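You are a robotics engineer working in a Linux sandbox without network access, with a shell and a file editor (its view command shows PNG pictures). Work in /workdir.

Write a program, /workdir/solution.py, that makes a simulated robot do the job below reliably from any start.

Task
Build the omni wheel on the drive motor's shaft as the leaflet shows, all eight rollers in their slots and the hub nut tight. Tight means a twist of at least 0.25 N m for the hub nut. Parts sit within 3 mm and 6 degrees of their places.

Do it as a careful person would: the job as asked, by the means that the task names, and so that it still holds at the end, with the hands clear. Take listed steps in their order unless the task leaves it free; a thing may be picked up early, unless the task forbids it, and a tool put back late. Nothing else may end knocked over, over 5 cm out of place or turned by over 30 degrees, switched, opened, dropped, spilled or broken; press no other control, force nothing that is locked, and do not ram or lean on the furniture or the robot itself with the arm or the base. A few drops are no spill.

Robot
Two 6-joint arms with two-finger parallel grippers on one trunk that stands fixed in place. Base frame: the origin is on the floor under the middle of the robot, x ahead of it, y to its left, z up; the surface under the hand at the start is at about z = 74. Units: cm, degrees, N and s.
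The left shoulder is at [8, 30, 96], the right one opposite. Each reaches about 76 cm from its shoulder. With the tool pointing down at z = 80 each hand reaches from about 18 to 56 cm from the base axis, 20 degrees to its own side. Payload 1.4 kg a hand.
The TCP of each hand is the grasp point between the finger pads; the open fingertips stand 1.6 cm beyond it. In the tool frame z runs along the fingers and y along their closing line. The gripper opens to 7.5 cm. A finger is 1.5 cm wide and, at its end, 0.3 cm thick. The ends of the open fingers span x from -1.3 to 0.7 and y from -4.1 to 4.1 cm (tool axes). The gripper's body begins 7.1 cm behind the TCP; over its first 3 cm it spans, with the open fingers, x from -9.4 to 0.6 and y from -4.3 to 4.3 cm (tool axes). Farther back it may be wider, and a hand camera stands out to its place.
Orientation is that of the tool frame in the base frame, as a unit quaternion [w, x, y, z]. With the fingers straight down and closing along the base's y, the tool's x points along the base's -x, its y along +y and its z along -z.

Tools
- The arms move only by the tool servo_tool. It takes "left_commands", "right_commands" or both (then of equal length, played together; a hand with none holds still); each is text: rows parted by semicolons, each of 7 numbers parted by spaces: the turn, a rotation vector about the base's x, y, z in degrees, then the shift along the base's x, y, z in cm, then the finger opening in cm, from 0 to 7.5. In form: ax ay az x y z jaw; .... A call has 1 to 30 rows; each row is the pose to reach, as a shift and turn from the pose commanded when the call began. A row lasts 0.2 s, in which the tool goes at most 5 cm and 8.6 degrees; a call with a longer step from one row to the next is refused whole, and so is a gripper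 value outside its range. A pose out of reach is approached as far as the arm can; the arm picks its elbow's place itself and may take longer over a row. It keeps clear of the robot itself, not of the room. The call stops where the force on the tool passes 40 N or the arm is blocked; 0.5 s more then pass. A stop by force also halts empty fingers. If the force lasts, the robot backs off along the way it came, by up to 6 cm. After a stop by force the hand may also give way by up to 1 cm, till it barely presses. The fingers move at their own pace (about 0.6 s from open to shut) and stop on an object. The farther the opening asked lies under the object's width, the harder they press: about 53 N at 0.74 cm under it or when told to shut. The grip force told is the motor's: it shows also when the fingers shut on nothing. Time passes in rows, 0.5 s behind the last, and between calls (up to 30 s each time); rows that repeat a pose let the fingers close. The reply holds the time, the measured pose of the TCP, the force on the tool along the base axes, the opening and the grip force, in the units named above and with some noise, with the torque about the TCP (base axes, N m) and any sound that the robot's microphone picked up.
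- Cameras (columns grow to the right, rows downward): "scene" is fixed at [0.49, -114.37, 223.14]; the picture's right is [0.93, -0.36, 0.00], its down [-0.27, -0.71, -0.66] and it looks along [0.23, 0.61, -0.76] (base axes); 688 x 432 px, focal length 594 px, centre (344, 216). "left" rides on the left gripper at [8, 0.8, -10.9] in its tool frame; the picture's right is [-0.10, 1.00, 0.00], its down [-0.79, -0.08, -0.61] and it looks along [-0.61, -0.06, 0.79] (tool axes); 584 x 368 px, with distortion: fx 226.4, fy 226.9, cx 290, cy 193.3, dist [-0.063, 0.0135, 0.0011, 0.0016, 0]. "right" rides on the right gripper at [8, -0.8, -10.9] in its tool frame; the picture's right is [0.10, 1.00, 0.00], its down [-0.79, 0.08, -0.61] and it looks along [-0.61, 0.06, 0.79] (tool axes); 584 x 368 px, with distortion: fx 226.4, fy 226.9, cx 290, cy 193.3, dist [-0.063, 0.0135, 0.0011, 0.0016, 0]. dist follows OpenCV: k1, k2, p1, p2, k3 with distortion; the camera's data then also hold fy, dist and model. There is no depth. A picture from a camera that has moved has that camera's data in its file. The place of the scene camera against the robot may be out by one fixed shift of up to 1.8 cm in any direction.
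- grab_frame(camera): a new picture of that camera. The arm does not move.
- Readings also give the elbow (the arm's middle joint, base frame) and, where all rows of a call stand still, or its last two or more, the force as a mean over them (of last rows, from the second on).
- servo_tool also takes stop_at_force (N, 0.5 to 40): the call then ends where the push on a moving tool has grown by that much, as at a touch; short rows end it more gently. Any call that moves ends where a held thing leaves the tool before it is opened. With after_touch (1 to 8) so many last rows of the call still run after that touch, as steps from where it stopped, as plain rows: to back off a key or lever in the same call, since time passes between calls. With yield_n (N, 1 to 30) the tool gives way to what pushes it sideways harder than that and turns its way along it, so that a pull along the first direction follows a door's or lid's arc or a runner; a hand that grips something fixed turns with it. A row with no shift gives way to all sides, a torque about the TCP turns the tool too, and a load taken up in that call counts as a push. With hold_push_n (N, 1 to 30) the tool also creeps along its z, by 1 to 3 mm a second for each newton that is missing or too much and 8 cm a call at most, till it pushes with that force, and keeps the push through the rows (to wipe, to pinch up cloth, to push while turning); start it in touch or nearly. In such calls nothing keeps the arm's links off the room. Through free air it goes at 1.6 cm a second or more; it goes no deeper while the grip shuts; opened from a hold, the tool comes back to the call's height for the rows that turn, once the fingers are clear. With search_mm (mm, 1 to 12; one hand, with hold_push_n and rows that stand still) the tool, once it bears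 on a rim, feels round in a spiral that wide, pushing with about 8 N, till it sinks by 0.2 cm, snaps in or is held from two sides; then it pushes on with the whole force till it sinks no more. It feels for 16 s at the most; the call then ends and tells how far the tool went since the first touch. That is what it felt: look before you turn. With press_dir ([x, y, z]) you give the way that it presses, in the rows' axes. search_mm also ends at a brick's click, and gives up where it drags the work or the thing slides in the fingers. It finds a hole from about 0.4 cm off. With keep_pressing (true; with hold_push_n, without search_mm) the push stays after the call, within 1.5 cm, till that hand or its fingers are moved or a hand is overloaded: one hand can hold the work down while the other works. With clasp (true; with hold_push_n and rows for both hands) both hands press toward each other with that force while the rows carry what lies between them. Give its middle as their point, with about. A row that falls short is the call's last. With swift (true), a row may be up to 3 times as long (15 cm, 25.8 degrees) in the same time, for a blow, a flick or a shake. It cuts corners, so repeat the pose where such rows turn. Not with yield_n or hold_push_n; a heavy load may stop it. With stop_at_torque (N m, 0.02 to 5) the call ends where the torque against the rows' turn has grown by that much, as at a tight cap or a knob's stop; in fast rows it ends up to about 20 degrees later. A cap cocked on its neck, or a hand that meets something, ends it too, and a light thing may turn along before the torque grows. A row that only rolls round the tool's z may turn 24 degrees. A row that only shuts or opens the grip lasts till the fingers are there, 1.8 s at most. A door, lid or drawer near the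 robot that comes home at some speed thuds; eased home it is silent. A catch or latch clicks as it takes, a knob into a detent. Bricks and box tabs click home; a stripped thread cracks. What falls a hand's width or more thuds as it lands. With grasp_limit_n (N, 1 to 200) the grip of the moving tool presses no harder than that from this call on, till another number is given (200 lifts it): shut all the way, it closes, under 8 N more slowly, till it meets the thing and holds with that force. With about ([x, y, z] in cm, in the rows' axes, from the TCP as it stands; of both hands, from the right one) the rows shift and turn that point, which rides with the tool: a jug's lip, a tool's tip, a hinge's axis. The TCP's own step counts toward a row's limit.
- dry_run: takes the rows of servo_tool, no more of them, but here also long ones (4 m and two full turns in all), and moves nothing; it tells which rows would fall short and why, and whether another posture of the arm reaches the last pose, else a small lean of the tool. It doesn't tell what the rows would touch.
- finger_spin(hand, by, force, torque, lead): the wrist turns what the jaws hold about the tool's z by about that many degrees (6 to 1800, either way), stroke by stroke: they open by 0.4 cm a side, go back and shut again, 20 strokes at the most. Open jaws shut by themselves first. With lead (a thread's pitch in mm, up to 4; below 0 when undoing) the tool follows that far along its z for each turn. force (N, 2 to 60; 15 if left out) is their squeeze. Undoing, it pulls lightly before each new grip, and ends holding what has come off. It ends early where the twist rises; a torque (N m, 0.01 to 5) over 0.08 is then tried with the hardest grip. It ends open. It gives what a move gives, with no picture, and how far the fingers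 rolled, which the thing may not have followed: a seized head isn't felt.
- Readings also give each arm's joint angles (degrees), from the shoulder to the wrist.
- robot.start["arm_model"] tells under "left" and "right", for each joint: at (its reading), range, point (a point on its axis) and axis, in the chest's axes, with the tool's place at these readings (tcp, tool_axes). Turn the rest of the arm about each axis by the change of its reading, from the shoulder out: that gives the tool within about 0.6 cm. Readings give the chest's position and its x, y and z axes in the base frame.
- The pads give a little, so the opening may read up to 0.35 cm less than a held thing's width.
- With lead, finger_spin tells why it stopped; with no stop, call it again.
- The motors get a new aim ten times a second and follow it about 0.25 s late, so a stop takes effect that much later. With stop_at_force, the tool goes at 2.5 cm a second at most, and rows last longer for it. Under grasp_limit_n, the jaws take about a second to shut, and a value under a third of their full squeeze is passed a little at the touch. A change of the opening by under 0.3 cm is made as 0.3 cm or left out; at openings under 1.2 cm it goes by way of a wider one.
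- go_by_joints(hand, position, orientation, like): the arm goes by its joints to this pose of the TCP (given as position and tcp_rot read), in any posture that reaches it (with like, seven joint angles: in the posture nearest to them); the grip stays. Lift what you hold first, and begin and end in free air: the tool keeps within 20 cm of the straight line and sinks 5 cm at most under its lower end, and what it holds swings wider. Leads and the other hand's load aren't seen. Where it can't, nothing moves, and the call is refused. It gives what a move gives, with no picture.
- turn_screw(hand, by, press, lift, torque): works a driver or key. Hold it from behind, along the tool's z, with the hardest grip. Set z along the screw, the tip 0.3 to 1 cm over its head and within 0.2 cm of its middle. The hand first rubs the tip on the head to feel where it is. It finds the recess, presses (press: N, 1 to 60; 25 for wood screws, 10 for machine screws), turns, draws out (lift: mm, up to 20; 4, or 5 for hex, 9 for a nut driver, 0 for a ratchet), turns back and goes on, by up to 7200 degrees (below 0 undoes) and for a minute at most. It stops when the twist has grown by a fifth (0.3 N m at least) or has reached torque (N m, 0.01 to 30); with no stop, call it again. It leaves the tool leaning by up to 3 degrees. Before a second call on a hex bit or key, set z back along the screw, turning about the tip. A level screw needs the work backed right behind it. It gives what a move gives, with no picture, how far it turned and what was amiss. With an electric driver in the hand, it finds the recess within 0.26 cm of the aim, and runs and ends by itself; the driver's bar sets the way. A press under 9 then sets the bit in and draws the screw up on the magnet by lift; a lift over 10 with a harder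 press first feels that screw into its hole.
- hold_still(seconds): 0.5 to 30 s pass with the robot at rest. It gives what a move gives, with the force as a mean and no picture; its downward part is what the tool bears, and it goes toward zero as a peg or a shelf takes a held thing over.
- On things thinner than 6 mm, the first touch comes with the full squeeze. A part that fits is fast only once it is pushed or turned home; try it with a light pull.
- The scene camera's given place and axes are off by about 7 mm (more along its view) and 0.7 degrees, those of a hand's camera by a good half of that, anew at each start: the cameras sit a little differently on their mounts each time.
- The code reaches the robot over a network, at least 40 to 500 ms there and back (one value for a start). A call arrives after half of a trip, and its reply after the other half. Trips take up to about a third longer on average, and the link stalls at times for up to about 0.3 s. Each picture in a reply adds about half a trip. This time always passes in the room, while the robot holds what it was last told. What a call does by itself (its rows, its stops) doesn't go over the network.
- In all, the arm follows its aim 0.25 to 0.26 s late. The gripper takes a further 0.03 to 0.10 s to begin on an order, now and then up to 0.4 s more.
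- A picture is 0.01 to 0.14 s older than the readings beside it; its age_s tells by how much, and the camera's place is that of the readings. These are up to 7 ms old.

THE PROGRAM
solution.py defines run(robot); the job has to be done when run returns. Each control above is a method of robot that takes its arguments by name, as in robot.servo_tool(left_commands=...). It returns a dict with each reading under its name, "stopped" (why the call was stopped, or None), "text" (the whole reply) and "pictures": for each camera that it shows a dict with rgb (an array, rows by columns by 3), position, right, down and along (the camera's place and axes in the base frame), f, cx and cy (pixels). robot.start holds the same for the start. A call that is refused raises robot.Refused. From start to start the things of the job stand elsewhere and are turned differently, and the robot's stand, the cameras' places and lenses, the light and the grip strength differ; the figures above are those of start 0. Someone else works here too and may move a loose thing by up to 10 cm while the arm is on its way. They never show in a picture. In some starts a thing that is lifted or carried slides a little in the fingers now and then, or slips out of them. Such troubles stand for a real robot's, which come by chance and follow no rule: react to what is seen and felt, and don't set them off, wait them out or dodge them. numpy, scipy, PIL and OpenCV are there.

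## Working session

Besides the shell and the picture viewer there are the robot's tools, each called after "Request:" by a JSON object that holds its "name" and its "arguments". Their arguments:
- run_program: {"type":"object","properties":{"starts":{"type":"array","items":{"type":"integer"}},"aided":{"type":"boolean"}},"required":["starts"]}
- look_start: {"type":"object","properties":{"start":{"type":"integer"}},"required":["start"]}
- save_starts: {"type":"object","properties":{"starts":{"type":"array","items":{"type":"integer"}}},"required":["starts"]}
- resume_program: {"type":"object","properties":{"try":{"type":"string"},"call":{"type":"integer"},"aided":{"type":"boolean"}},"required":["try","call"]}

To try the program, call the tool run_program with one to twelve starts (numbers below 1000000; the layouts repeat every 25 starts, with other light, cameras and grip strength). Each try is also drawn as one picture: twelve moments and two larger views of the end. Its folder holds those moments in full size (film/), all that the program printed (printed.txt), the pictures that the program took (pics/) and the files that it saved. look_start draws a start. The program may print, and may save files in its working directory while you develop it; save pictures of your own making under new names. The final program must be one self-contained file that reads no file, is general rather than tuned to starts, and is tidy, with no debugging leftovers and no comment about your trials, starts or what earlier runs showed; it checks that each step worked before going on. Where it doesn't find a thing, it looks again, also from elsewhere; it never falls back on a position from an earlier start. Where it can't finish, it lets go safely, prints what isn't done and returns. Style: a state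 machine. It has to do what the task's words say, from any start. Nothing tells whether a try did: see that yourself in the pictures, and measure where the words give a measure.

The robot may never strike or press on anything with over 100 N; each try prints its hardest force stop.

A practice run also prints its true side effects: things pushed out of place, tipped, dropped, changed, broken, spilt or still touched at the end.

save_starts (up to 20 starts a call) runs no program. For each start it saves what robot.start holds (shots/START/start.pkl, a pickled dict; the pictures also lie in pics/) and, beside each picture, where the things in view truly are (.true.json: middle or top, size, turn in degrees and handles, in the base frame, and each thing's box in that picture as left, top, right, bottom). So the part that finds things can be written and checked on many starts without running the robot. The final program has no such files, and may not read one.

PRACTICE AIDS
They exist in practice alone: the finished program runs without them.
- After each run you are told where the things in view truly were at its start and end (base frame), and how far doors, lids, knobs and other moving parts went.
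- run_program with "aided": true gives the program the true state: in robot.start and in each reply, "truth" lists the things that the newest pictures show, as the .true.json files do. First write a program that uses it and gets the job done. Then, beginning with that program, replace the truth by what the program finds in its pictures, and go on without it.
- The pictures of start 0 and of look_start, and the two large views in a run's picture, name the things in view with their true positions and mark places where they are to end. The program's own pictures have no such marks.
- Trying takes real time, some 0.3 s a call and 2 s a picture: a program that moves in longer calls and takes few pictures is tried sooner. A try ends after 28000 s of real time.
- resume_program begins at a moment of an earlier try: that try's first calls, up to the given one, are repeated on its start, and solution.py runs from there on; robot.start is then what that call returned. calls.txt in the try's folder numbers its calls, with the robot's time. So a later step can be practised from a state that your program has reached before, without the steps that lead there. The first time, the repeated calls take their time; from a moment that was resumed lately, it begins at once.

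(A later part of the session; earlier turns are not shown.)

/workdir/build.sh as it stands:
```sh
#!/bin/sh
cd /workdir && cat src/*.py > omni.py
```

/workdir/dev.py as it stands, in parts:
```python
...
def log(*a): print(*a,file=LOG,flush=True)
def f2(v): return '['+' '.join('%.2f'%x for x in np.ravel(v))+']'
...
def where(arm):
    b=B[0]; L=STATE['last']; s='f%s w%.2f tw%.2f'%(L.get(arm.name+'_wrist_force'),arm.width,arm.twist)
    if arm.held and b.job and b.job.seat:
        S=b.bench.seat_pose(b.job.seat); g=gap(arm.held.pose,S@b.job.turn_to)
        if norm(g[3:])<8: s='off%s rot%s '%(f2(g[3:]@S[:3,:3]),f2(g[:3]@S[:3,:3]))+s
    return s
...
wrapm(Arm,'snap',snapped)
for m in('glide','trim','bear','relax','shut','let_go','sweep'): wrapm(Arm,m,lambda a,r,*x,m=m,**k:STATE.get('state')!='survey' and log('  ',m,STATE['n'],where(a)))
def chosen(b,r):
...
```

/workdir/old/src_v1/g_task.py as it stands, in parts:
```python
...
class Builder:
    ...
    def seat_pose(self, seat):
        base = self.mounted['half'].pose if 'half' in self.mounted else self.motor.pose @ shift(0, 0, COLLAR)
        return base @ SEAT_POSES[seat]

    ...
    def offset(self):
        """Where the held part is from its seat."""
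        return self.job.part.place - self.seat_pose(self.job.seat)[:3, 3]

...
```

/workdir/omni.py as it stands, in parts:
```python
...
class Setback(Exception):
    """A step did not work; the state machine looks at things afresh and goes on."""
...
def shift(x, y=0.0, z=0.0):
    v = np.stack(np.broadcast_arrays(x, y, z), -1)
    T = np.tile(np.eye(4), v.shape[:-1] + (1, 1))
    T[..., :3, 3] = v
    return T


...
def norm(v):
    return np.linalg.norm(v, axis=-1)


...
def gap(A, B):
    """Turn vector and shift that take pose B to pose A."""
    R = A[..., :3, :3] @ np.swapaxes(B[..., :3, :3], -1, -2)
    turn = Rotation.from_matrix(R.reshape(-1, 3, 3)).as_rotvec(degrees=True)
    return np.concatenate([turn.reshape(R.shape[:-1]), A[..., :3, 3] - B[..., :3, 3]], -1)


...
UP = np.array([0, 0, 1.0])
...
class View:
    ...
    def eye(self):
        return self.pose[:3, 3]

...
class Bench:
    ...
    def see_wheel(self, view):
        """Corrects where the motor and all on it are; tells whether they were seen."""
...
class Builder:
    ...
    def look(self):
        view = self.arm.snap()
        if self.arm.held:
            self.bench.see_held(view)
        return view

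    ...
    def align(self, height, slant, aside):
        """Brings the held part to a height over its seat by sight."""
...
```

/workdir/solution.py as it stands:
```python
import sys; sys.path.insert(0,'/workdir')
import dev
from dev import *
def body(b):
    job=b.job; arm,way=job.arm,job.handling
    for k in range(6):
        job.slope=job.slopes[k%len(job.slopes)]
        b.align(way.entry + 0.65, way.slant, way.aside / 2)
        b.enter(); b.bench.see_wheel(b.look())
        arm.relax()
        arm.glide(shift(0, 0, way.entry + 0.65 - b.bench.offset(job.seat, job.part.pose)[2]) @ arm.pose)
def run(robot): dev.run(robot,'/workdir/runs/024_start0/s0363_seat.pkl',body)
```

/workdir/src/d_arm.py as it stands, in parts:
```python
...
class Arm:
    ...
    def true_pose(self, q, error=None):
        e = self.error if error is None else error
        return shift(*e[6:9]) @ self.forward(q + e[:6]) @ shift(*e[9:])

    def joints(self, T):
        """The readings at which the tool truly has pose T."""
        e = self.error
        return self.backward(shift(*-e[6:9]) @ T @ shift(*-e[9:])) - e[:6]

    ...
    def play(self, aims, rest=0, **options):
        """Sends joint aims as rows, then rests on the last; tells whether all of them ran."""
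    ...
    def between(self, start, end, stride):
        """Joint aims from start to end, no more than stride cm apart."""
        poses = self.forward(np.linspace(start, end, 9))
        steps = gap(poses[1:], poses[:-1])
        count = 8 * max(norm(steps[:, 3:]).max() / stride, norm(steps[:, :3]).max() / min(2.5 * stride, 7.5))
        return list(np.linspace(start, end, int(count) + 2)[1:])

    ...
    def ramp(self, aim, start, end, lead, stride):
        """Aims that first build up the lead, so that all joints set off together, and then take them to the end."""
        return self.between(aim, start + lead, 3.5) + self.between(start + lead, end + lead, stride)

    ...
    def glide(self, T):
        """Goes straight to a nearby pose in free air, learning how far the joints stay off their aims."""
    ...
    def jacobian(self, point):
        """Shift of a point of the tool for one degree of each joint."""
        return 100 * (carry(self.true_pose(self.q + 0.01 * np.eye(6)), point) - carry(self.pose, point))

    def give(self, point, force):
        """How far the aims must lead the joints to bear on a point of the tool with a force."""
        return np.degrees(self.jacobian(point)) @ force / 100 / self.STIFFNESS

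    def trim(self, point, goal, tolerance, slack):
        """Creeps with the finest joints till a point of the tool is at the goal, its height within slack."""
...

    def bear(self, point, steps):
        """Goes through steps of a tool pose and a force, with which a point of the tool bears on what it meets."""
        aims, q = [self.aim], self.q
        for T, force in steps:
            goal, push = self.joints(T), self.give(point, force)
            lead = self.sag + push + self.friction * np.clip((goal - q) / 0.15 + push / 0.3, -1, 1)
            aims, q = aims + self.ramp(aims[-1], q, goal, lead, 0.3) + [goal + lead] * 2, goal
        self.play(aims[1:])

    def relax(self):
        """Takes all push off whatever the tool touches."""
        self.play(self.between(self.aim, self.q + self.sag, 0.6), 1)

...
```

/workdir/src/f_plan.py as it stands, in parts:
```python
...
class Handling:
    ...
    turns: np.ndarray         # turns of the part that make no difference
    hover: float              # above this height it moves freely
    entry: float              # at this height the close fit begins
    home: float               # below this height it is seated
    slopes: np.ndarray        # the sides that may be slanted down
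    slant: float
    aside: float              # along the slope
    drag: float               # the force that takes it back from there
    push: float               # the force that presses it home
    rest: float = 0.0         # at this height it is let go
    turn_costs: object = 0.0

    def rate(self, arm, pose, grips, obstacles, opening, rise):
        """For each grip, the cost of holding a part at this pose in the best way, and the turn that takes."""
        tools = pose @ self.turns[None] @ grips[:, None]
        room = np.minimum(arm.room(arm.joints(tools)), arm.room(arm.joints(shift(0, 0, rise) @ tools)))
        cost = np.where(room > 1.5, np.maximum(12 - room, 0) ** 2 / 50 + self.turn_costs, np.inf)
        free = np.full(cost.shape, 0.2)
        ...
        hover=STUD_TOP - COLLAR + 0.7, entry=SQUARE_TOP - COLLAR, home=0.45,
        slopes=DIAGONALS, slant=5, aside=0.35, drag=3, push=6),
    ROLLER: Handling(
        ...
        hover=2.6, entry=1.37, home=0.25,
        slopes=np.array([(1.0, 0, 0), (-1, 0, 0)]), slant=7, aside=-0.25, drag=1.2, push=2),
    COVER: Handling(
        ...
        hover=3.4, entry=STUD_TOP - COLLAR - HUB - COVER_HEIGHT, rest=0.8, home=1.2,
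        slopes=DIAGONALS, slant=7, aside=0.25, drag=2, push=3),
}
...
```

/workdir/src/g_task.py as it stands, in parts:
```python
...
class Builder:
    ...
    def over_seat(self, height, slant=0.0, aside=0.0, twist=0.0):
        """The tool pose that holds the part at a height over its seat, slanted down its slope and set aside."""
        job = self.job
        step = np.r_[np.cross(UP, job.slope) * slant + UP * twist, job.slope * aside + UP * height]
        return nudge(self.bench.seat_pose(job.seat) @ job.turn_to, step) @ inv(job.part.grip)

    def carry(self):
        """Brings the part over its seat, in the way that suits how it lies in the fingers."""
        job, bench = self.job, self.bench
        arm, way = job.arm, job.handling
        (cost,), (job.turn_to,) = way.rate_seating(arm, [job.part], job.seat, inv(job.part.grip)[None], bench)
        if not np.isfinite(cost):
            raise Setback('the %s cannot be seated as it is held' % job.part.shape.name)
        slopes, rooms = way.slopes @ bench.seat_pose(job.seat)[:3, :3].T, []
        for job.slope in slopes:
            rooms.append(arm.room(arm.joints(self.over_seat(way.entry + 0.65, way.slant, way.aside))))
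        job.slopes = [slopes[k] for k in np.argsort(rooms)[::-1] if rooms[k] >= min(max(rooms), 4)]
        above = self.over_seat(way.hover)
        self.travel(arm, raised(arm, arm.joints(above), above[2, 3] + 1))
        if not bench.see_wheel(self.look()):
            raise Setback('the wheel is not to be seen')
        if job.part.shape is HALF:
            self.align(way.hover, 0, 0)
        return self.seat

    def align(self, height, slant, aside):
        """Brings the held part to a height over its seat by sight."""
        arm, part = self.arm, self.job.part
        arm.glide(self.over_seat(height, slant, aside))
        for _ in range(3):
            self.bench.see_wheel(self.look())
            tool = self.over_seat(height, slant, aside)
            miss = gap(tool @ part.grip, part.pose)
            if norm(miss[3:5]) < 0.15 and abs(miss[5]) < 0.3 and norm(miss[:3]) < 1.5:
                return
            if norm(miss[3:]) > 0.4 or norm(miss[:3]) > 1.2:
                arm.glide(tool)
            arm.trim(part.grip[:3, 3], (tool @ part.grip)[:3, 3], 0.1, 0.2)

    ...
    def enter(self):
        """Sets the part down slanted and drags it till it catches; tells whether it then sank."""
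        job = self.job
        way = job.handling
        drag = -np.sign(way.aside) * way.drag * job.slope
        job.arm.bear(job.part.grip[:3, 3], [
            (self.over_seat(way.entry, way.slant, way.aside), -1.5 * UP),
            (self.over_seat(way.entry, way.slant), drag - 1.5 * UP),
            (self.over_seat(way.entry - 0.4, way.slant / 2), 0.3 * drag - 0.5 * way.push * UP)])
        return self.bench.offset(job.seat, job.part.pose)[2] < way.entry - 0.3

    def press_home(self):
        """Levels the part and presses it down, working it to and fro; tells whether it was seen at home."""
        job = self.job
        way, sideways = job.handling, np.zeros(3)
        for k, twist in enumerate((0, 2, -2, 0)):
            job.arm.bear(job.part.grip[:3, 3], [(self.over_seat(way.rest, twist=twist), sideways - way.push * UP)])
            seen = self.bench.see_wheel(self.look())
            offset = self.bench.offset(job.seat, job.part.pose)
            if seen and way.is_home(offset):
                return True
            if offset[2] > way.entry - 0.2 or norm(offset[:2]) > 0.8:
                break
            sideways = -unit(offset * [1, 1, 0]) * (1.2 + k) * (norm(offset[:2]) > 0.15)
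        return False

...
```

```bash
cd /workdir && python3 - <<'E'
p='src/g_task.py'; s=open(p).read()
old=s[s.index("        job.arm.bear(job.part.grip[:3, 3], [\n            (self.over_seat(way.entry, way.slant, way.aside)"):s.index("    def press_home")]
new='''        job.arm.bear(job.part.grip[:3, 3], [
            (self.over_seat(way.entry - 0.1, way.slant, way.aside), -1.5 * UP),
            (self.over_seat(way.entry - 0.1, way.slant), drag - 1.5 * UP),
            (self.over_seat(way.entry - way.sink, way.slant), 0.3 * drag - 0.6 * way.push * UP),
            (self.over_seat(way.entry - way.sink, way.slant / 2), 0.3 * drag - 0.6 * way.push * UP)])
        return self.bench.offset(job.seat, job.part.pose)[2] < way.entry - 0.7 * way.sink

'''
s=s.replace(old,new); open(p,'w').write(s)
p='src/f_plan.py'; s=open(p).read()
s=s.replace("    push: float               # the force that presses it home\n","    sink: float               # how far it then goes in before it is levelled\n    push: float               # the force that presses it home\n")
s=s.replace("drag=3, push=6","drag=3, sink=0.4, push=6").replace("drag=1.2, push=2)","drag=1.2, sink=0.9, push=2.5)").replace("drag=2, push=3","drag=2, sink=0.4, push=3")
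open(p,'w').write(s)
E
./build.sh
```

```text
(no output)
```

Request:
{"name": "resume_program", "arguments": {"try": "024_start0", "call": 363, "aided": true}}

```text
start 0: the program ran to its end; ended at 825 s after 57 calls; force stops 0; side effects: ow lower is still touched; ow roller5 is still touched; picture: runs/027_start0/film.png
truly, at the start (base frame, cm): slotted wheel half middle [33.3, 2.2, 75.4], turned 32.0 degrees; wheel cover middle [40.1, -18.3, 74.9], turned 173.0 degrees; roller middle [53.7, 25.2, 76.1], turned -68.0 degrees; roller middle [58.0, 27.0, 76.1], turned -68.0 degrees; roller middle [62.2, 28.7, 76.1], turned -68.0 degrees; roller middle [66.5, 30.5, 76.1], turned -68.0 degrees; roller middle [41.7, -32.3, 76.1], turned -110.0 degrees; roller middle [46.0, -33.9, 76.1], turned -110.0 degrees; roller middle [50.4, -35.5, 76.1], turned -110.0 degrees; roller middle [54.7, -37.1, 76.1], turned -110.0 degrees; hub nut middle [56.4, -16.0, 74.9], turned 150.0 degrees; roller cradle middle [48.2, -34.8, 75.1], turned -110.0 degrees; roller cradle middle [60.1, 27.9, 75.1], turned -68.0 degrees
truly, at the end (base frame, cm): slotted wheel half middle [49.5, -5.0, 83.2], turned -3.0 degrees; wheel cover middle [40.1, -18.3, 74.9], turned 173.0 degrees; roller middle [45.4, -0.6, 82.6], turned 42.0 degrees; roller middle [43.5, -4.7, 82.6], turned -92.0 degrees; roller middle [49.7, 1.0, 82.6], turned -3.0 degrees; roller middle [53.9, -0.9, 82.6], turned -48.0 degrees; roller middle [55.5, -5.3, 82.6], turned -92.0 degrees; roller middle [53.2, -10.0, 84.1], turned -136.0 degrees; roller middle [49.2, -11.0, 82.6], turned 178.0 degrees; roller middle [45.0, -9.0, 82.6], turned 132.0 degrees; hub nut middle [56.4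, -16.0, 74.9], turned 150.0 degrees; wheel leaflet middle [78.6, -13.1, 87.3], turned -86.0 degrees; roller cradle middle [47.8, -34.7, 75.1], turned -110.0 degrees; roller cradle middle [59.4, 27.8, 75.1], turned -68.0 degrees
@420 (most recent call last):
  File "/workdir/dev.py", line 111, in run
    if body: body(b)
             ~~~~^^^
  File "solution.py", line 11, in body
    arm.glide(shift(0, 0, way.entry + 0.65 - b.bench.offset(job.seat, job.part.pose)[2]) @ arm.pose)
    ~~~~~~~~~^^^^^^^^^^^^^^^^^^^^^^^^^^^^^^^^^^^^^^^^^^^^^^^^^^^^^^^^^^^^^^^^^^^^^^^^^^^^^^^^^^^^^^^
  File "/workdir/dev.py", line 33, in g
    r=f(self,*a,**k); after(self,r,*a,**k); return r
  File "/workdir/omni.py", line 659, in glide
    raise Setback('the %s arm cannot reach there' % self.name)
omni.Setback: the right arm cannot reach there

half:0/0/0 roller:6/3/0 cover:0/0/0 nut:0/0/0 real 51 s
```

```bash
cd /workdir && grep -A3 -E "bear" runs/027_start0/dev.txt | grep -v "  fit" | cut -c1-120; sed -i 's/s0363_seat/s0060_seat/' solution.py
```

```text
   bear 369 off[-0.11 0.05 0.11] rot[-0.10 -3.31 -0.05] f[-2.4, -0.3, 0.0] w2.42 tw-0.01
   ENTER True
   truth [53.5, -9.5, 83.1] yaw -136.0 tilt 14 off[-0.04 -0.02 0.45]
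--
   bear 379 off[-0.21 -0.02 0.96] rot[0.00 -3.37 -0.16] f[-2.6, -1.7, 2.3] w2.42 tw0.03
   ENTER False
   truth [53.3, -9.8, 84.0] yaw -138.0 tilt 14 off[-0.71 -0.08 1.25]
--
   bear 390 off[-0.09 -0.08 0.96] rot[-0.35 -3.54 -0.03] f[-2.7, -1.4, 3.0] w2.42 tw0.00
   ENTER False
   truth [53.5, -9.5, 84.0] yaw -136.0 tilt 14 off[-0.35 -0.01 1.25]
--
   bear 398 off[-0.21 0.11 1.04] rot[0.19 -3.30 0.02] f[-2.9, -1.8, 2.5] w2.42 tw-0.02
   ENTER False
   truth [53.3, -9.4, 84.1] yaw -135.0 tilt 14 off[-0.42 0.20 1.35]
--
   bear 406 off[-0.23 0.05 -0.01] rot[-0.08 -3.04 -0.14] f[-1.3, -1.3, -0.9] w2.42 tw0.01
   ENTER True
   truth [53.5, -9.4, 83.0] yaw -136.0 tilt 14 off[0.03 0.05 0.35]
--
   bear 418 off[0.38 -0.13 0.64] rot[-0.74 -5.49 -0.04] f[-1.3, -0.5, 1.8] w2.42 tw-0.01
   ENTER True
   truth [53.2, -9.9, 84.0] yaw -136.0 tilt 15 off[-0.64 -0.11 1.25]
```

Request:
{"name": "resume_program", "arguments": {"try": "024_start0", "call": 60, "aided": true}}

```text
start 0: the program ran to its end; ended at 211 s after 49 calls; force stops 0; side effects: ow lower is still touched; picture: runs/028_start0/film.png
truly, at the start (base frame, cm): slotted wheel half middle [33.3, 2.2, 75.4], turned 32.0 degrees; wheel cover middle [40.1, -18.3, 74.9], turned 173.0 degrees; roller middle [53.7, 25.2, 76.1], turned -68.0 degrees; roller middle [58.0, 27.0, 76.1], turned -68.0 degrees; roller middle [62.2, 28.7, 76.1], turned -68.0 degrees; roller middle [66.5, 30.5, 76.1], turned -68.0 degrees; roller middle [41.7, -32.3, 76.1], turned -110.0 degrees; roller middle [46.0, -33.9, 76.1], turned -110.0 degrees; roller middle [50.4, -35.5, 76.1], turned -110.0 degrees; roller middle [54.7, -37.1, 76.1], turned -110.0 degrees; hub nut middle [56.4, -16.0, 74.9],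 turned 150.0 degrees; roller cradle middle [48.2, -34.8, 75.1], turned -110.0 degrees; roller cradle middle [60.1, 27.9, 75.1], turned -68.0 degrees
truly, at the end (base frame, cm): slotted wheel half middle [49.4, -5.0, 86.4], turned 0.0 degrees; wheel cover middle [40.1, -18.3, 74.9], turned 173.0 degrees; roller middle [53.7, 25.2, 76.1], turned -68.0 degrees; roller middle [58.0, 27.0, 76.1], turned -68.0 degrees; roller middle [62.2, 28.7, 76.1], turned -68.0 degrees; roller middle [66.5, 30.5, 76.1], turned -68.0 degrees; roller middle [41.7, -32.3, 76.1], turned -110.0 degrees; roller middle [46.0, -33.9, 76.1], turned -110.0 degrees; roller middle [50.4, -35.5, 76.1], turned -110.0 degrees; roller middle [54.7, -37.1, 76.1], turned -110.0 degrees; hub nut middle [56.4, -16.0, 74.9], turned 150.0 degrees; wheel leaflet middle [78.6, -13.1, 87.3], turned -86.0 degrees; roller cradle middle [48.2, -34.8, 75.1], turned -110.0 degrees; roller cradle middle [60.1, 27.9, 75.1], turned -68.0 degrees
half:6/5/0 roller:0/0/0 cover:0/0/0 nut:0/0/0 real 34 s
```

```bash
cd /workdir && grep -B1 -A5 -E "bear" runs/028_start0/dev.txt | grep -v "  fit" | cut -c1-120
```

```text
   => seen off[-0.07 -0.17 3.33] rot[3.21 -3.72 -0.55] f[0.9, -0.5, 0.7] w2.52 tw-0.01
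   bear 69 off[0.09 0.04 1.11] rot[1.61 -1.72 -0.39] f[-1.6, -2.0, -0.4] w2.52 tw0.09
   ENTER True
   truth [49.4, -5.1, 84.6] yaw 0.0 tilt 3
   => seen off[0.13 0.00 1.22] rot[1.39 -1.61 -0.45] f[-1.6, -2.0, -0.4] w2.52 tw0.09
--
   => seen off[-0.07 0.14 3.18] rot[-3.04 -3.87 -0.09] f[-1.4, -1.6, -0.7] w2.52 tw0.02
   bear 75 off[0.02 -0.24 1.15] rot[-2.46 -1.24 -0.16] f[0.5, 1.1, -1.0] w2.52 tw0.00
   ENTER True
   truth [49.5, -5.0, 84.5] yaw 0.0 tilt 3
   => seen off[0.11 -0.02 1.20] rot[-2.41 -1.19 0.03] f[0.5, 1.1, -1.0] w2.52 tw0.00
--
   => seen off[0.18 -0.08 3.28] rot[3.78 2.64 0.29] f[-1.7, -0.5, -0.6] w2.52 tw-0.01
   bear 84 off[-0.14 -0.00 0.90] rot[1.12 2.56 0.10] f[4.8, 2.5, -0.4] w2.52 tw0.03
   ENTER True
   truth [49.5, -5.0, 84.0] yaw 0.0 tilt 2
   => seen off[-0.01 0.02 0.74] rot[0.86 2.64 -0.21] f[4.8, 2.5, -0.4] w2.52 tw0.03
--
   => seen off[0.04 0.09 3.01] rot[-3.85 3.83 -0.05] f[-0.7, 0.1, -0.6] w2.52 tw0.00
   bear 94 off[-0.21 -0.21 1.15] rot[-2.44 2.83 0.02] f[3.8, 1.6, 0.0] w2.52 tw-0.04
   ENTER True
   truth [49.5, -5.0, 84.2] yaw 0.0 tilt 3
   => seen off[-0.02 -0.01 0.98] rot[-2.43 3.07 0.10] f[3.8, 1.6, 0.0] w2.52 tw-0.04
--
   => seen off[-0.11 -0.24 2.97] rot[3.51 -2.87 0.28] f[2.1, 1.7, -2.0] w2.52 tw-0.06
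   bear 100 off[0.45 0.40 2.34] rot[2.51 -2.62 -0.10] f[-1.8, -2.0, 2.3] w2.52 tw0.05
   ENTER False
   truth [49.8, -4.7, 85.9] yaw 0.0 tilt 4
   => seen off[0.50 0.33 2.50] rot[2.39 -2.49 -0.40] f[-1.8, -2.0, 2.3] w2.52 tw0.05
--
   => seen off[-0.04 0.15 3.29] rot[-3.49 -3.72 -0.01] f[-2.6, -1.4, -0.4] w2.52 tw0.00
   bear 106 off[0.02 -0.26 1.09] rot[-2.66 -1.09 -0.28] f[-2.3, -0.5, -1.3] w2.52 tw-0.04
   ENTER True
   truth [49.5, -5.0, 84.5] yaw 0.0 tilt 4
   => seen off[0.11 -0.02 1.17] rot[-2.65 -1.38 -0.10] f[-2.3, -0.5, -1.3] w2.52 tw-0.04
```

```bash
cd /workdir && cat > solution.py <<'E'
import sys; sys.path.insert(0,'/workdir')
import dev
from dev import *
def body(b):
    job=b.job; arm,way=job.arm,job.handling; job.slope=job.slopes[0]
    drag = -np.sign(way.aside) * way.drag * job.slope
    for split in([2,3,4],[2,3,4],[2,3,4],[1,4],[1,4],[1,4]):
        log('TRY',split)
        b.align(way.entry + 0.65, way.slant, way.aside / 2)
        steps=[(b.over_seat(way.entry - 0.1, way.slant, way.aside), -1.5 * UP),
            (b.over_seat(way.entry - 0.1, way.slant), drag - 1.5 * UP),
            (b.over_seat(way.entry - way.sink, way.slant), 0.3 * drag - 0.6 * way.push * UP),
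            (b.over_seat(way.entry - way.sink, way.slant / 2), 0.3 * drag - 0.6 * way.push * UP)]
        aims,q,ends=[arm.aim],arm.q,[1]
        for T,force in steps:
            goal,push=arm.joints(T),arm.give(job.part.grip[:3,3],force)
            lead = arm.sag + push + arm.friction * np.clip((goal - q) / 0.15 + push / 0.3, -1, 1)
            log('     d',f2(goal-q),'lead',f2(lead))
            aims, q = aims + arm.ramp(aims[-1], q, goal, lead, 0.3) + [goal + lead] * 2, goal; ends.append(len(aims))
        for i,j in zip([0]+split,split):
            q0=arm.q; arm.play(aims[ends[i]:ends[j]]); log('  STEP',j,where(arm),'moved',f2(arm.q-q0),'lead',f2(arm.aim-arm.q)); b.bench.see_wheel(b.look())
        arm.relax()
        arm.glide(shift(0, 0, way.entry + 0.65 - b.bench.offset(job.seat, job.part.pose)[2]) @ arm.pose)
def run(robot): dev.run(robot,'/workdir/runs/024_start0/s0363_seat.pkl',body)
E
```

```text
(no output)
```

Request:
{"name": "resume_program", "arguments": {"try": "024_start0", "call": 363, "aided": true}}

```text
start 0: the program ran to its end; ended at 837 s after 75 calls; force stops 0; side effects: ow roller5 is still touched; picture: runs/029_start0/film.png
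truly, at the start (base frame, cm): slotted wheel half middle [33.3, 2.2, 75.4], turned 32.0 degrees; wheel cover middle [40.1, -18.3, 74.9], turned 173.0 degrees; roller middle [53.7, 25.2, 76.1], turned -68.0 degrees; roller middle [58.0, 27.0, 76.1], turned -68.0 degrees; roller middle [62.2, 28.7, 76.1], turned -68.0 degrees; roller middle [66.5, 30.5, 76.1], turned -68.0 degrees; roller middle [41.7, -32.3, 76.1], turned -110.0 degrees; roller middle [46.0, -33.9, 76.1], turned -110.0 degrees; roller middle [50.4, -35.5, 76.1], turned -110.0 degrees; roller middle [54.7, -37.1, 76.1], turned -110.0 degrees; hub nut middle [56.4, -16.0, 74.9], turned 150.0 degrees; roller cradle middle [48.2, -34.8, 75.1], turned -110.0 degrees; roller cradle middle [60.1, 27.9, 75.1], turned -68.0 degrees
truly, at the end (base frame, cm): slotted wheel half middle [49.5, -5.0, 83.2], turned 0.0 degrees; wheel cover middle [40.1, -18.3, 74.9], turned 173.0 degrees; roller middle [45.2, -0.8, 82.6], turned 45.0 degrees; roller middle [43.5, -5.0, 82.6], turned -89.0 degrees; roller middle [49.4, 1.0, 82.6], turned 0.0 degrees; roller middle [53.7, -0.7, 82.6], turned -45.0 degrees; roller middle [55.5, -5.0, 82.6], turned -89.0 degrees; roller middle [53.3, -9.6, 84.3], turned -135.0 degrees; roller middle [49.4, -11.0, 82.6], turned -179.0 degrees; roller middle [45.2, -9.2, 82.6], turned 135.0 degrees; hub nut middle [56.4, -16.0, 74.9], turned 150.0 degrees; wheel leaflet middle [78.6, -13.1, 87.3], turned -86.0 degrees; roller cradle middle [47.8, -34.7, 75.1], turned -110.0 degrees; roller cradle middle [59.4, 27.8, 75.1], turned -68.0 degrees
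half:0/0/0 roller:0/0/0 cover:0/0/0 nut:0/0/0 real 60 s
```

```bash
cd /workdir && grep -v -E "^   fit|glide|trim|relax|=> seen" runs/029_start0/dev.txt | cut -c1-200
```

```text
TRY [2, 3, 4]
   truth [53.7, -9.6, 84.4] yaw -137.0 tilt 15 off[-0.17 -0.23 1.75]
   truth [53.5, -9.3, 84.7] yaw -136.0 tilt 16 off[-0.11 0.13 2.05]
     d [0.08 0.68 0.20 -1.12 -0.32 -0.34] lead [0.34 1.61 0.91 -0.37 -0.84 -0.62]
     d [-0.12 -0.58 1.05 -0.45 0.04 0.11] lead [-0.66 -1.18 1.15 2.81 -1.26 0.62]
     d [0.00 0.55 0.88 -1.43 0.00 0.00] lead [-0.09 1.64 0.98 0.09 -0.97 0.11]
     d [0.49 3.40 -6.96 6.77 -1.48 -0.01] lead [0.55 1.64 -0.43 1.73 -0.97 0.06]
  STEP 2 off[-0.49 0.07 1.35] rot[-0.16 -5.96 0.07] f[3.3, 1.4, 2.0] w2.42 tw-0.04 moved [0.00 -0.25 1.47 -0.49 -0.80 0.00] lead [-0.70 -0.82 0.93 1.74 -0.74 0.40]
   truth [53.2, -9.7, 84.2] yaw -136.0 tilt 16 off[-0.50 0.04 1.55]
  STEP 3 off[-0.02 0.00 1.16] rot[-0.75 -7.09 1.72] f[0.5, -0.4, 5.2] w2.42 tw0.01 moved [0.00 0.16 0.56 -1.32 0.00 -0.02] lead [-0.13 2.39 1.07 -1.09 -0.45 -0.09]
   truth [53.4, -9.6, 84.1] yaw -136.0 tilt 16 off[-0.49 -0.01 1.35]
  STEP 4 off[-0.02 0.01 1.35] rot[-2.36 -3.92 -0.48] f[-2.6, -0.9, 3.3] w2.42 tw-0.01 moved [0.47 3.38 -6.59 5.87 -1.20 -0.11] lead [0.54 2.41 -0.71 1.45 -0.73 -0.04]
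   truth [53.5, -9.5, 84.0] yaw -136.0 tilt 15 off[-0.35 -0.01 1.25]
TRY [2, 3, 4]
   truth [53.7, -9.4, 84.3] yaw -135.0 tilt 14 off[-0.14 -0.08 1.65]
   truth [53.6, -9.3, 84.8] yaw -136.0 tilt 16 off[-0.14 0.06 2.15]
     d [0.02 1.21 -0.66 -0.11 0.23 0.51] lead [0.15 1.62 -0.41 1.12 0.60 0.70]
     d [-0.12 -0.58 1.06 -0.45 0.04 0.11] lead [-0.63 -1.20 1.15 2.86 -1.24 0.57]
     d [0.00 0.55 0.89 -1.43 0.00 0.00] lead [-0.07 1.65 0.98 0.02 -0.93 0.07]
     d [0.49 3.45 -7.04 6.80 -1.47 -0.01] lead [0.55 1.65 -0.34 1.78 -0.94 0.01]
  STEP 2 off[-0.45 0.05 1.34] rot[-0.13 -6.23 -0.10] f[3.6, 1.5, 0.9] w2.42 tw-0.03 moved [-0.12 0.17 0.89 0.11 -0.07 0.69] lead [-0.60 -0.74 0.66 2.18 -0.89 0.50]
   truth [53.2, -9.6, 84.2] yaw -135.0 tilt 15 off[-0.33 0.11 1.55]
  STEP 3 off[-0.03 0.07 1.12] rot[-0.56 -6.31 2.93] f[-0.7, -0.8, 3.9] w2.42 tw0.02 moved [0.00 0.25 0.40 -1.03 -0.05 0.00] lead [-0.04 2.40 0.97 -1.06 -0.54 0.00]
   truth [53.5, -9.5, 84.1] yaw -135.0 tilt 16 off[-0.35 -0.01 1.35]
  STEP 4 off[0.00 0.01 1.32] rot[-2.58 -3.29 0.07] f[-3.9, -0.8, 3.4] w2.42 tw0.00 moved [0.49 3.27 -6.35 5.67 -1.38 0.00] lead [0.58 2.58 -1.03 1.84 -0.63 -0.08]
   truth [53.5, -9.5, 84.0] yaw -135.0 tilt 15 off[-0.35 -0.01 1.25]
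TRY [2, 3, 4]
   truth [53.7, -9.3, 84.4] yaw -135.0 tilt 14 off[-0.07 -0.01 1.75]
   truth [53.7, -9.3, 84.9] yaw -135.0 tilt 16 off[-0.07 -0.01 2.25]
     d [-0.10 0.81 0.52 -1.33 0.47 -0.31] lead [-0.30 1.62 0.87 -0.41 0.68 -0.63]
     d [-0.12 -0.58 1.05 -0.45 0.04 0.11] lead [-0.65 -1.22 1.10 2.81 -1.10 0.55]
     d [0.00 0.55 0.88 -1.43 0.00 0.00] lead [-0.10 1.65 0.94 0.05 -0.78 0.07]
     d [0.49 3.41 -6.98 6.78 -1.47 -0.01] lead [0.51 1.65 -0.35 1.74 -0.80 0.02]
  STEP 2 off[-0.45 0.11 1.37] rot[-0.15 -5.81 -0.09] f[3.7, 1.0, 2.1] w2.42 tw-0.01 moved [-0.11 0.07 1.37 -0.35 -0.06 -0.18] lead [-0.75 -1.06 1.31 1.39 -0.52 0.53]
   truth [53.2, -9.5, 84.2] yaw -136.0 tilt 15 off[-0.36 0.19 1.55]
  STEP 3 off[0.03 0.09 1.19] rot[-0.86 -7.01 2.01] f[-1.0, -0.2, 5.2] w2.42 tw0.02 moved [0.00 0.29 0.31 -1.08 0.00 -0.00] lead [-0.20 2.07 1.71 -1.73 -0.20 0.05]
   truth [53.5, -9.5, 84.1] yaw -136.0 tilt 16 off[-0.35 -0.01 1.35]
  STEP 4 off[0.02 0.07 1.34] rot[-2.14 -3.87 -0.19] f[-2.9, -1.8, 3.1] w2.42 tw0.00 moved [0.32 3.23 -6.23 5.56 -0.93 -0.05] lead [0.58 2.25 -0.33 1.18 -0.77 0.05]
   truth [53.6, -9.4, 84.0] yaw -136.0 tilt 14 off[-0.21 -0.01 1.25]
TRY [1, 4]
   truth [53.7, -9.4, 84.5] yaw -136.0 tilt 14 off[-0.14 -0.08 1.85]
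   truth [53.7, -9.3, 84.7] yaw -136.0 tilt 16 off[-0.07 -0.01 2.05]
     d [0.04 0.96 -0.21 -0.51 0.28 0.19] lead [0.18 1.62 -0.06 -0.65 0.78 0.70]
     d [-0.12 -0.59 1.07 -0.46 0.04 0.11] lead [-0.67 -1.29 1.30 2.95 -1.19 0.56]
     d [0.00 0.54 0.89 -1.43 0.00 0.00] lead [-0.11 1.65 1.14 -0.18 -0.87 0.07]
     d [0.49 3.48 -7.08 6.81 -1.47 -0.02] lead [0.51 1.65 -0.50 1.88 -0.89 -0.02]
  STEP 1 off[-0.08 0.08 0.72] rot[0.16 -6.30 -0.15] f[-2.2, -0.6, 1.0] w2.42 tw-0.03 moved [0.00 1.21 0.46 -0.71 0.19 0.13] lead [0.22 1.37 -0.74 -0.45 0.87 0.76]
   truth [53.6, -9.3, 83.7] yaw -135.0 tilt 15 off[-0.14 0.06 1.05]
  STEP 4 off[-0.05 0.05 0.26] rot[-0.03 -2.97 0.48] f[-3.4, 0.0, 0.2] w2.42 tw-0.01 moved [0.45 3.45 -5.44 4.95 -1.43 0.08] lead [0.47 1.38 -0.86 2.05 -0.80 0.05]
   truth [53.5, -9.4, 83.1] yaw -135.0 tilt 14 off[0.03 0.05 0.45]
TRY [1, 4]
   truth [53.3, -9.5, 84.5] yaw -138.0 tilt 18 off[-0.29 0.12 1.85]
   truth [53.5, -9.6, 85.1] yaw -138.0 tilt 16 off[-0.21 -0.09 2.45]
     d [0.08 1.50 -0.30 -0.93 0.27 -0.38] lead [0.31 1.73 -0.76 -0.70 0.71 -0.67]
     d [-0.12 -0.57 1.03 -0.44 0.04 0.11] lead [-0.68 -1.15 1.35 3.07 -1.18 0.57]
     d [0.00 0.57 0.85 -1.42 0.00 0.00] lead [-0.11 1.76 1.18 -0.24 -0.88 0.05]
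     d [0.50 3.31 -6.80 6.70 -1.48 -0.00] lead [0.52 1.76 -0.78 2.00 -0.88 0.05]
  STEP 1 off[0.18 -0.09 1.38] rot[-0.00 -7.05 -0.20] f[-2.1, -0.8, 1.8] w2.42 tw0.00 moved [0.00 1.19 0.03 -1.07 0.08 -0.46] lead [0.39 2.04 -1.08 -0.56 0.90 -0.59]
   truth [53.7, -9.4, 84.2] yaw -138.0 tilt 15 off[-0.35 -0.07 1.55]
  STEP 4 off[-0.25 -0.07 1.16] rot[-0.50 -3.60 -4.38] f[-2.6, -0.9, 3.1] w2.42 tw0.02 moved [0.38 3.04 -5.59 5.69 -1.32 0.05] lead [0.60 2.35 -0.43 1.29 -0.82 0.19]
   truth [53.6, -9.6, 84.0] yaw -138.0 tilt 14 off[-0.35 -0.15 1.25]
TRY [1, 4]
   truth [53.6, -9.3, 84.3] yaw -136.0 tilt 14 off[-0.14 0.06 1.65]
   truth [53.6, -9.4, 84.7] yaw -136.0 tilt 15 off[-0.21 -0.01 2.05]
   truth [53.8, -9.3, 84.9] yaw -135.0 tilt 15 off[-0.00 -0.08 2.25]
     d [-0.01 0.46 1.24 -1.89 0.44 0.06] lead [-0.01 1.73 0.96 -0.58 0.75 0.25]
     d [-0.12 -0.58 1.06 -0.45 0.04 0.11] lead [-0.70 -1.08 1.19 3.05 -1.13 0.47]
     d [0.00 0.55 0.88 -1.43 0.00 0.00] lead [-0.12 1.76 1.03 -0.12 -0.83 0.01]
     d [0.49 3.43 -7.02 6.79 -1.47 -0.01] lead [0.52 1.76 -0.83 1.97 -0.83 -0.05]
  STEP 1 off[-0.15 0.06 1.07] rot[0.03 -5.81 -0.19] f[0.3, -1.1, 5.0] w2.42 tw0.00 moved [0.00 0.72 0.97 -0.75 0.04 0.00] lead [-0.02 1.47 1.22 -1.72 1.16 0.31]
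   truth [53.5, -9.4, 84.1] yaw -135.0 tilt 15 off[-0.28 0.06 1.35]
  STEP 4 off[-0.15 -0.04 1.28] rot[-2.10 -3.27 -0.37] f[-3.0, -0.5, 2.3] w2.42 tw0.03 moved [0.20 2.66 -5.13 4.99 -1.19 0.03] lead [0.69 2.25 -0.52 0.76 -0.67 0.08]
   truth [53.5, -9.6, 84.0] yaw -136.0 tilt 13 off[-0.42 -0.08 1.25]
STATS half:0/0/0 roller:0/0/0 cover:0/0/0 nut:0/0/0
friction ['[0.54 1.66 0.48 0.56 0.82 0.72]', '[0.55 1.43 1.00 1.10 0.73 0.64]'] sag ['[-0.01 -0.21 -0.10 -0.17 -0.01 -0.03]', '[0.01 -0.22 -0.37 0.09 0.19 -0.05]']
```

```bash
cd /workdir && python3 - <<'E'
p='src/d_arm.py'; s=open(p).read()
s=s.replace('''    def bear(self, point, steps):''','''    def swung_up(self, T, rise):
        """The pose from which the shoulder alone lowers the tool to pose T."""
        swing = np.degrees(rise / (norm(T[:2, 3] - self.base[:2]) - 2))
        return self.true_pose(self.joints(T) - swing * np.eye(6)[1])

    def dip(self, point, height, force):
        """Lowers a point of the tool with the shoulder alone, so that friction cannot lead it aside."""
        aim = self.aim.copy()
        aim[1] = (self.q + self.sag + self.friction + self.give(point, -force * UP))[1]
        aim[1] += (height - carry(self.pose, point)[2]) / self.jacobian(point)[1, 2]
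        self.play(self.between(self.aim, aim, 0.45), 2)

    def bear(self, point, steps):''')
open(p,'w').write(s)
p='src/g_task.py'; s=open(p).read()
old=s[s.index("    def align(self"):s.index("    def press_home")]
new='''    def align(self, target):
        """Brings the tool by sight to the pose that target gives after each look."""
        arm, part = self.arm, self.job.part
        arm.glide(target())
        for _ in range(3):
            self.bench.see_wheel(self.look())
            tool = target()
            miss = gap(tool @ part.grip, part.pose)
            if norm(miss[3:5]) < 0.15 and abs(miss[5]) < 0.3 and norm(miss[:3]) < 1.5:
                return
            if norm(miss[3:]) > 0.4 or norm(miss[:3]) > 1.2:
                arm.glide(tool)
            arm.trim(part.grip[:3, 3], (tool @ part.grip)[:3, 3], 0.1, 0.2)

    def seat(self):
        job = self.job
        arm, way = job.arm, job.handling
        for attempt, aside in enumerate(way.aside * np.array([1, 1.6, 1, 0.5, 1.3, 1])):
            job.slope = job.slopes[attempt // 2 % len(job.slopes)]
            self.align(lambda: arm.swung_up(self.over_seat(way.entry, way.slant, aside), 0.65))
            if self.enter() and self.press_home():
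                return self.release
            arm.relax()
            arm.glide(shift(0, 0, way.entry + 0.65 - self.bench.offset(job.seat, job.part.pose)[2]) @ arm.pose)
        self.inspected = False
        raise Setback('the %s does not go into its seat' % job.part.shape.name)

    def enter(self):
        """Sets the part down slanted and drags it till it catches; tells whether it then sank."""
        job = self.job
        arm, way, middle = job.arm, job.handling, job.part.grip[:3, 3]
        drag = -np.sign(way.aside) * way.drag * job.slope
        arm.dip(middle, self.bench.seat_pose(job.seat)[2, 3] + way.entry - 0.1, 1.5)
        arm.bear(middle, [(arm.pose, drag - 1.5 * UP),
                          (self.over_seat(way.entry - way.sink, way.slant), 0.3 * drag - 0.6 * way.push * UP),
                          (self.over_seat(way.entry - way.sink, way.slant / 2), 0.3 * drag - 0.6 * way.push * UP)])
        return self.bench.offset(job.seat, job.part.pose)[2] < way.entry - 0.7 * way.sink

'''
s=s.replace(old,new).replace("self.align(way.hover, 0, 0)","self.align(lambda: self.over_seat(way.hover))"); open(p,'w').write(s)
p='src/f_plan.py'; s=open(p).read()
s=s.replace("drag=1.2, sink","drag=1.5, sink")
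open(p,'w').write(s)
p='dev.py'; s=open(p).read()
s=s.replace("for m in('glide','trim',","for m in('dip','glide','trim',")
open(p,'w').write(s)
E
./build.sh; cat > solution.py <<'E'
import sys; sys.path.insert(0,'/workdir')
import dev
from dev import *
def body(b):
    job=b.job; arm,way=job.arm,job.handling
    for k in range(8):
        job.slope=job.slopes[k%len(job.slopes)]
        b.align(lambda: arm.swung_up(b.over_seat(way.entry, way.slant, way.aside), 0.65))
        b.enter(); b.bench.see_wheel(b.look())
        arm.relax()
        arm.glide(shift(0, 0, way.entry + 0.65 - b.bench.offset(job.seat, job.part.pose)[2]) @ arm.pose)
def run(robot): dev.run(robot,'/workdir/runs/024_start0/s0363_seat.pkl',body)
E
```

```text
(no output)
```

Request:
{"name": "resume_program", "arguments": {"try": "024_start0", "call": 363, "aided": true}}

```text
start 0: the program ran to its end; ended at 746 s after 13 calls; force stops 0; side effects: ow roller5 is still touched; picture: runs/030_start0/film.png
truly, at the start (base frame, cm): slotted wheel half middle [33.3, 2.2, 75.4], turned 32.0 degrees; wheel cover middle [40.1, -18.3, 74.9], turned 173.0 degrees; roller middle [53.7, 25.2, 76.1], turned -68.0 degrees; roller middle [58.0, 27.0, 76.1], turned -68.0 degrees; roller middle [62.2, 28.7, 76.1], turned -68.0 degrees; roller middle [66.5, 30.5, 76.1], turned -68.0 degrees; roller middle [41.7, -32.3, 76.1], turned -110.0 degrees; roller middle [46.0, -33.9, 76.1], turned -110.0 degrees; roller middle [50.4, -35.5, 76.1], turned -110.0 degrees; roller middle [54.7, -37.1, 76.1], turned -110.0 degrees; hub nut middle [56.4, -16.0, 74.9], turned 150.0 degrees; roller cradle middle [48.2, -34.8, 75.1], turned -110.0 degrees; roller cradle middle [60.1, 27.9,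 75.1], turned -68.0 degrees
truly, at the end (base frame, cm): slotted wheel half middle [49.5, -5.0, 83.2], turned -3.0 degrees; wheel cover middle [40.1, -18.3, 74.9], turned 173.0 degrees; roller middle [45.4, -0.6, 82.6], turned 42.0 degrees; roller middle [43.5, -4.7, 82.6], turned -92.0 degrees; roller middle [49.7, 1.0, 82.6], turned -3.0 degrees; roller middle [53.9, -0.9, 82.6], turned -48.0 degrees; roller middle [55.5, -5.3, 82.6], turned -92.0 degrees; roller middle [53.4, -9.5, 84.5], turned -136.0 degrees; roller middle [49.2, -11.0, 82.6], turned 178.0 degrees; roller middle [45.0, -9.0, 82.6], turned 132.0 degrees; hub nut middle [56.4, -16.0, 74.9], turned 150.0 degrees; wheel leaflet middle [78.6, -13.1, 87.3], turned -86.0 degrees; roller cradle middle [47.8, -34.7, 75.1], turned -110.0 degrees; roller cradle middle [59.4, 27.8, 75.1], turned -68.0 degrees
@376 run
    if body: body(b)
             ~~~~^^^
  File "solution.py", line 8, in body
    b.align(lambda: arm.swung_up(b.over_seat(way.entry, way.slant, way.aside), 0.65))
    ~~~~~~~^^^^^^^^^^^^^^^^^^^^^^^^^^^^^^^^^^^^^^^^^^^^^^^^^^^^^^^^^^^^^^^^^^^^^^^^^^
  File "/workdir/omni.py", line 1468, in align
    arm.glide(target())
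    ~~~~~~~~~^^^^^^^^^^
  File "/workdir/dev.py", line 33, in g
    r=f(self,*a,**k); after(self,r,*a,**k); return r
  File "/workdir/omni.py", line 659, in glide
    raise Setback('the %s arm cannot reach there' % self.name)
omni.Setback: the right arm cannot reach there

half:0/0/0 roller:1/1/0 cover:0/0/0 nut:0/0/0 real 10 s
```

```bash
cd /workdir && grep -v "  fit" runs/030_start0/dev.txt | grep -B2 -A3 -E "dip"  | cut -c1-120; sed -i 's/s0363_seat/s0060_seat/' solution.py
```

```text
   truth [53.9, -9.2, 84.8] yaw -137.0 tilt 17 off[0.25 -0.08 2.15]
   => seen off[0.40 -0.06 2.00] rot[-0.01 -7.90 -0.19] f[1.2, -0.2, -0.7] w2.42 tw0.00
   dip 372 off[0.10 0.05 0.81] rot[0.44 -6.85 -0.25] f[-1.0, 0.2, 2.4] w2.42 tw0.01
   bear 373 off[-0.11 0.09 0.00] rot[-0.01 -3.19 -0.23] f[-2.5, -0.3, -0.3] w2.42 tw-0.01
   ENTER True
   truth [53.5, -9.5, 83.0] yaw -136.0 tilt 14 off[-0.04 -0.02 0.35]
```

Request:
{"name": "resume_program", "arguments": {"try": "024_start0", "call": 60, "aided": true}}

```text
start 0: the program ran to its end; ended at 297 s after 112 calls; force stops 1, the hardest at 40 N; side effects: ow lower is still touched; picture: runs/031_start0/film.png
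truly, at the start (base frame, cm): slotted wheel half middle [33.3, 2.2, 75.4], turned 32.0 degrees; wheel cover middle [40.1, -18.3, 74.9], turned 173.0 degrees; roller middle [53.7, 25.2, 76.1], turned -68.0 degrees; roller middle [58.0, 27.0, 76.1], turned -68.0 degrees; roller middle [62.2, 28.7, 76.1], turned -68.0 degrees; roller middle [66.5, 30.5, 76.1], turned -68.0 degrees; roller middle [41.7, -32.3, 76.1], turned -110.0 degrees; roller middle [46.0, -33.9, 76.1], turned -110.0 degrees; roller middle [50.4, -35.5, 76.1], turned -110.0 degrees; roller middle [54.7, -37.1, 76.1], turned -110.0 degrees; hub nut middle [56.4, -16.0, 74.9], turned 150.0 degrees; roller cradle middle [48.2, -34.8, 75.1], turned -110.0 degrees; roller cradle middle [60.1, 27.9, 75.1], turned -68.0 degrees
truly, at the end (base frame, cm): slotted wheel half middle [49.4, -5.1, 87.0], turned 0.0 degrees; wheel cover middle [40.1, -18.3, 74.9], turned 173.0 degrees; roller middle [53.7, 25.2, 76.1], turned -68.0 degrees; roller middle [58.0, 27.0, 76.1], turned -68.0 degrees; roller middle [62.2, 28.7, 76.1], turned -68.0 degrees; roller middle [66.5, 30.5, 76.1], turned -68.0 degrees; roller middle [41.7, -32.3, 76.1], turned -110.0 degrees; roller middle [46.0, -33.9, 76.1], turned -110.0 degrees; roller middle [50.4, -35.5, 76.1], turned -110.0 degrees; roller middle [54.7, -37.1, 76.1], turned -110.0 degrees; hub nut middle [56.4, -16.0, 74.9], turned 150.0 degrees; wheel leaflet middle [78.6, -13.1, 87.3], turned -86.0 degrees; roller cradle middle [48.2, -34.8, 75.1], turned -110.0 degrees; roller cradle middle [60.1, 27.9, 75.1], turned -68.0 degrees
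half:8/6/0 roller:0/0/0 cover:0/0/0 nut:0/0/0 real 65 s
```

```bash
cd /workdir && grep -v "  fit" runs/031_start0/dev.txt | grep -B1 -A2 -E "dip"  | cut -c1-120
```

```text
   => seen off[0.07 -0.24 3.29] rot[3.53 -4.25 -0.66] f[1.3, 0.7, 0.0] w2.52 tw0.06
   dip 69 off[-0.08 -0.24 2.29] rot[3.20 -3.65 -0.59] f[-2.8, -1.5, 2.5] w2.52 tw0.02
   bear 70 off[0.15 0.04 1.05] rot[1.67 -1.68 -0.39] f[-1.1, -1.1, -1.1] w2.52 tw0.01
   ENTER True
--
   => seen off[-0.10 0.25 3.35] rot[-2.84 -4.58 -0.25] f[-0.3, -0.6, -1.0] w2.52 tw0.04
   dip 76 off[-0.24 0.04 2.30] rot[-3.75 -3.90 -0.31] f[-1.1, -1.9, 0.1] w2.52 tw0.02
   bear 77 off[0.02 -0.23 1.04] rot[-2.25 -1.44 0.01] f[-2.7, -2.3, -0.4] w2.52 tw-0.02
   ENTER True
--
   => seen off[0.36 -0.18 3.23] rot[4.04 2.40 0.31] f[-4.1, -0.8, -1.2] w2.52 tw0.00
   dip 85 off[0.22 -0.24 2.47] rot[3.71 3.09 0.29] f[-2.2, -0.3, 2.7] w2.52 tw-0.04
   bear 86 off[0.10 -0.07 2.55] rot[1.71 1.26 0.00] f[3.3, 1.1, 4.4] w2.52 tw0.01
   ENTER False
--
   trim 106 off[0.26 0.21 3.05] rot[-3.96 2.83 0.13] f[-0.9, -2.5, -0.5] w2.52 tw-0.01
   dip 107 off[0.25 0.17 2.54] rot[-4.34 3.19 0.14] f[-2.8, -3.7, 3.5] w2.52 tw-0.01
    !! stopped 108 stopped in row 8 (right hand): the force on the tool passed its limit at 40 N (the readings are from 
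   bear 108 off[-0.17 -0.13 2.60] rot[-4.98 4.02 0.44] f[0.2, -0.6, -0.3] w2.52 tw0.04
--
   => seen off[-0.07 -0.22 3.04] rot[4.18 -3.82 -0.30] f[2.1, 2.1, -0.2] w2.52 tw-0.03
   dip 116 off[-0.12 -0.26 2.18] rot[3.95 -3.34 -0.34] f[-1.4, -0.4, 1.5] w2.52 tw0.01
   bear 117 off[0.06 0.02 1.04] rot[1.59 -1.15 -0.02] f[-2.3, -1.8, -0.4] w2.52 tw0.01
   ENTER True
--
   => seen off[-0.08 0.22 3.24] rot[-3.18 -4.33 -0.03] f[-0.3, -1.6, -1.4] w2.52 tw0.07
   dip 126 off[-0.22 0.09 2.28] rot[-3.86 -3.63 0.01] f[-1.8, -1.4, 1.9] w2.52 tw-0.01
   bear 127 off[0.02 -0.25 0.90] rot[-2.56 -1.07 -0.11] f[-2.2, -1.0, -0.1] w2.52 tw-0.01
   ENTER True
--
   => seen off[0.31 -0.19 3.12] rot[4.25 2.62 0.24] f[-2.1, -1.4, 0.6] w2.52 tw-0.02
   dip 140 off[0.16 -0.23 2.50] rot[4.03 3.19 0.26] f[-3.2, -1.4, 3.5] w2.52 tw-0.02
   bear 141 off[-0.32 -0.01 0.86] rot[1.38 2.76 0.19] f[4.4, 1.5, 0.4] w2.52 tw0.04
   ENTER True
--
   trim 167 off[0.43 0.31 3.82] rot[-4.14 2.61 0.17] f[-4.8, -3.2, -1.0] w2.52 tw-0.05
   dip 168 off[0.22 0.19 2.52] rot[-4.97 3.70 0.23] f[-4.2, -2.4, 5.5] w2.52 tw-0.03
   bear 169 off[-0.30 -0.31 1.12] rot[-2.80 3.17 -0.02] f[3.5, 3.0, 0.4] w2.52 tw-0.04
   ENTER True
```

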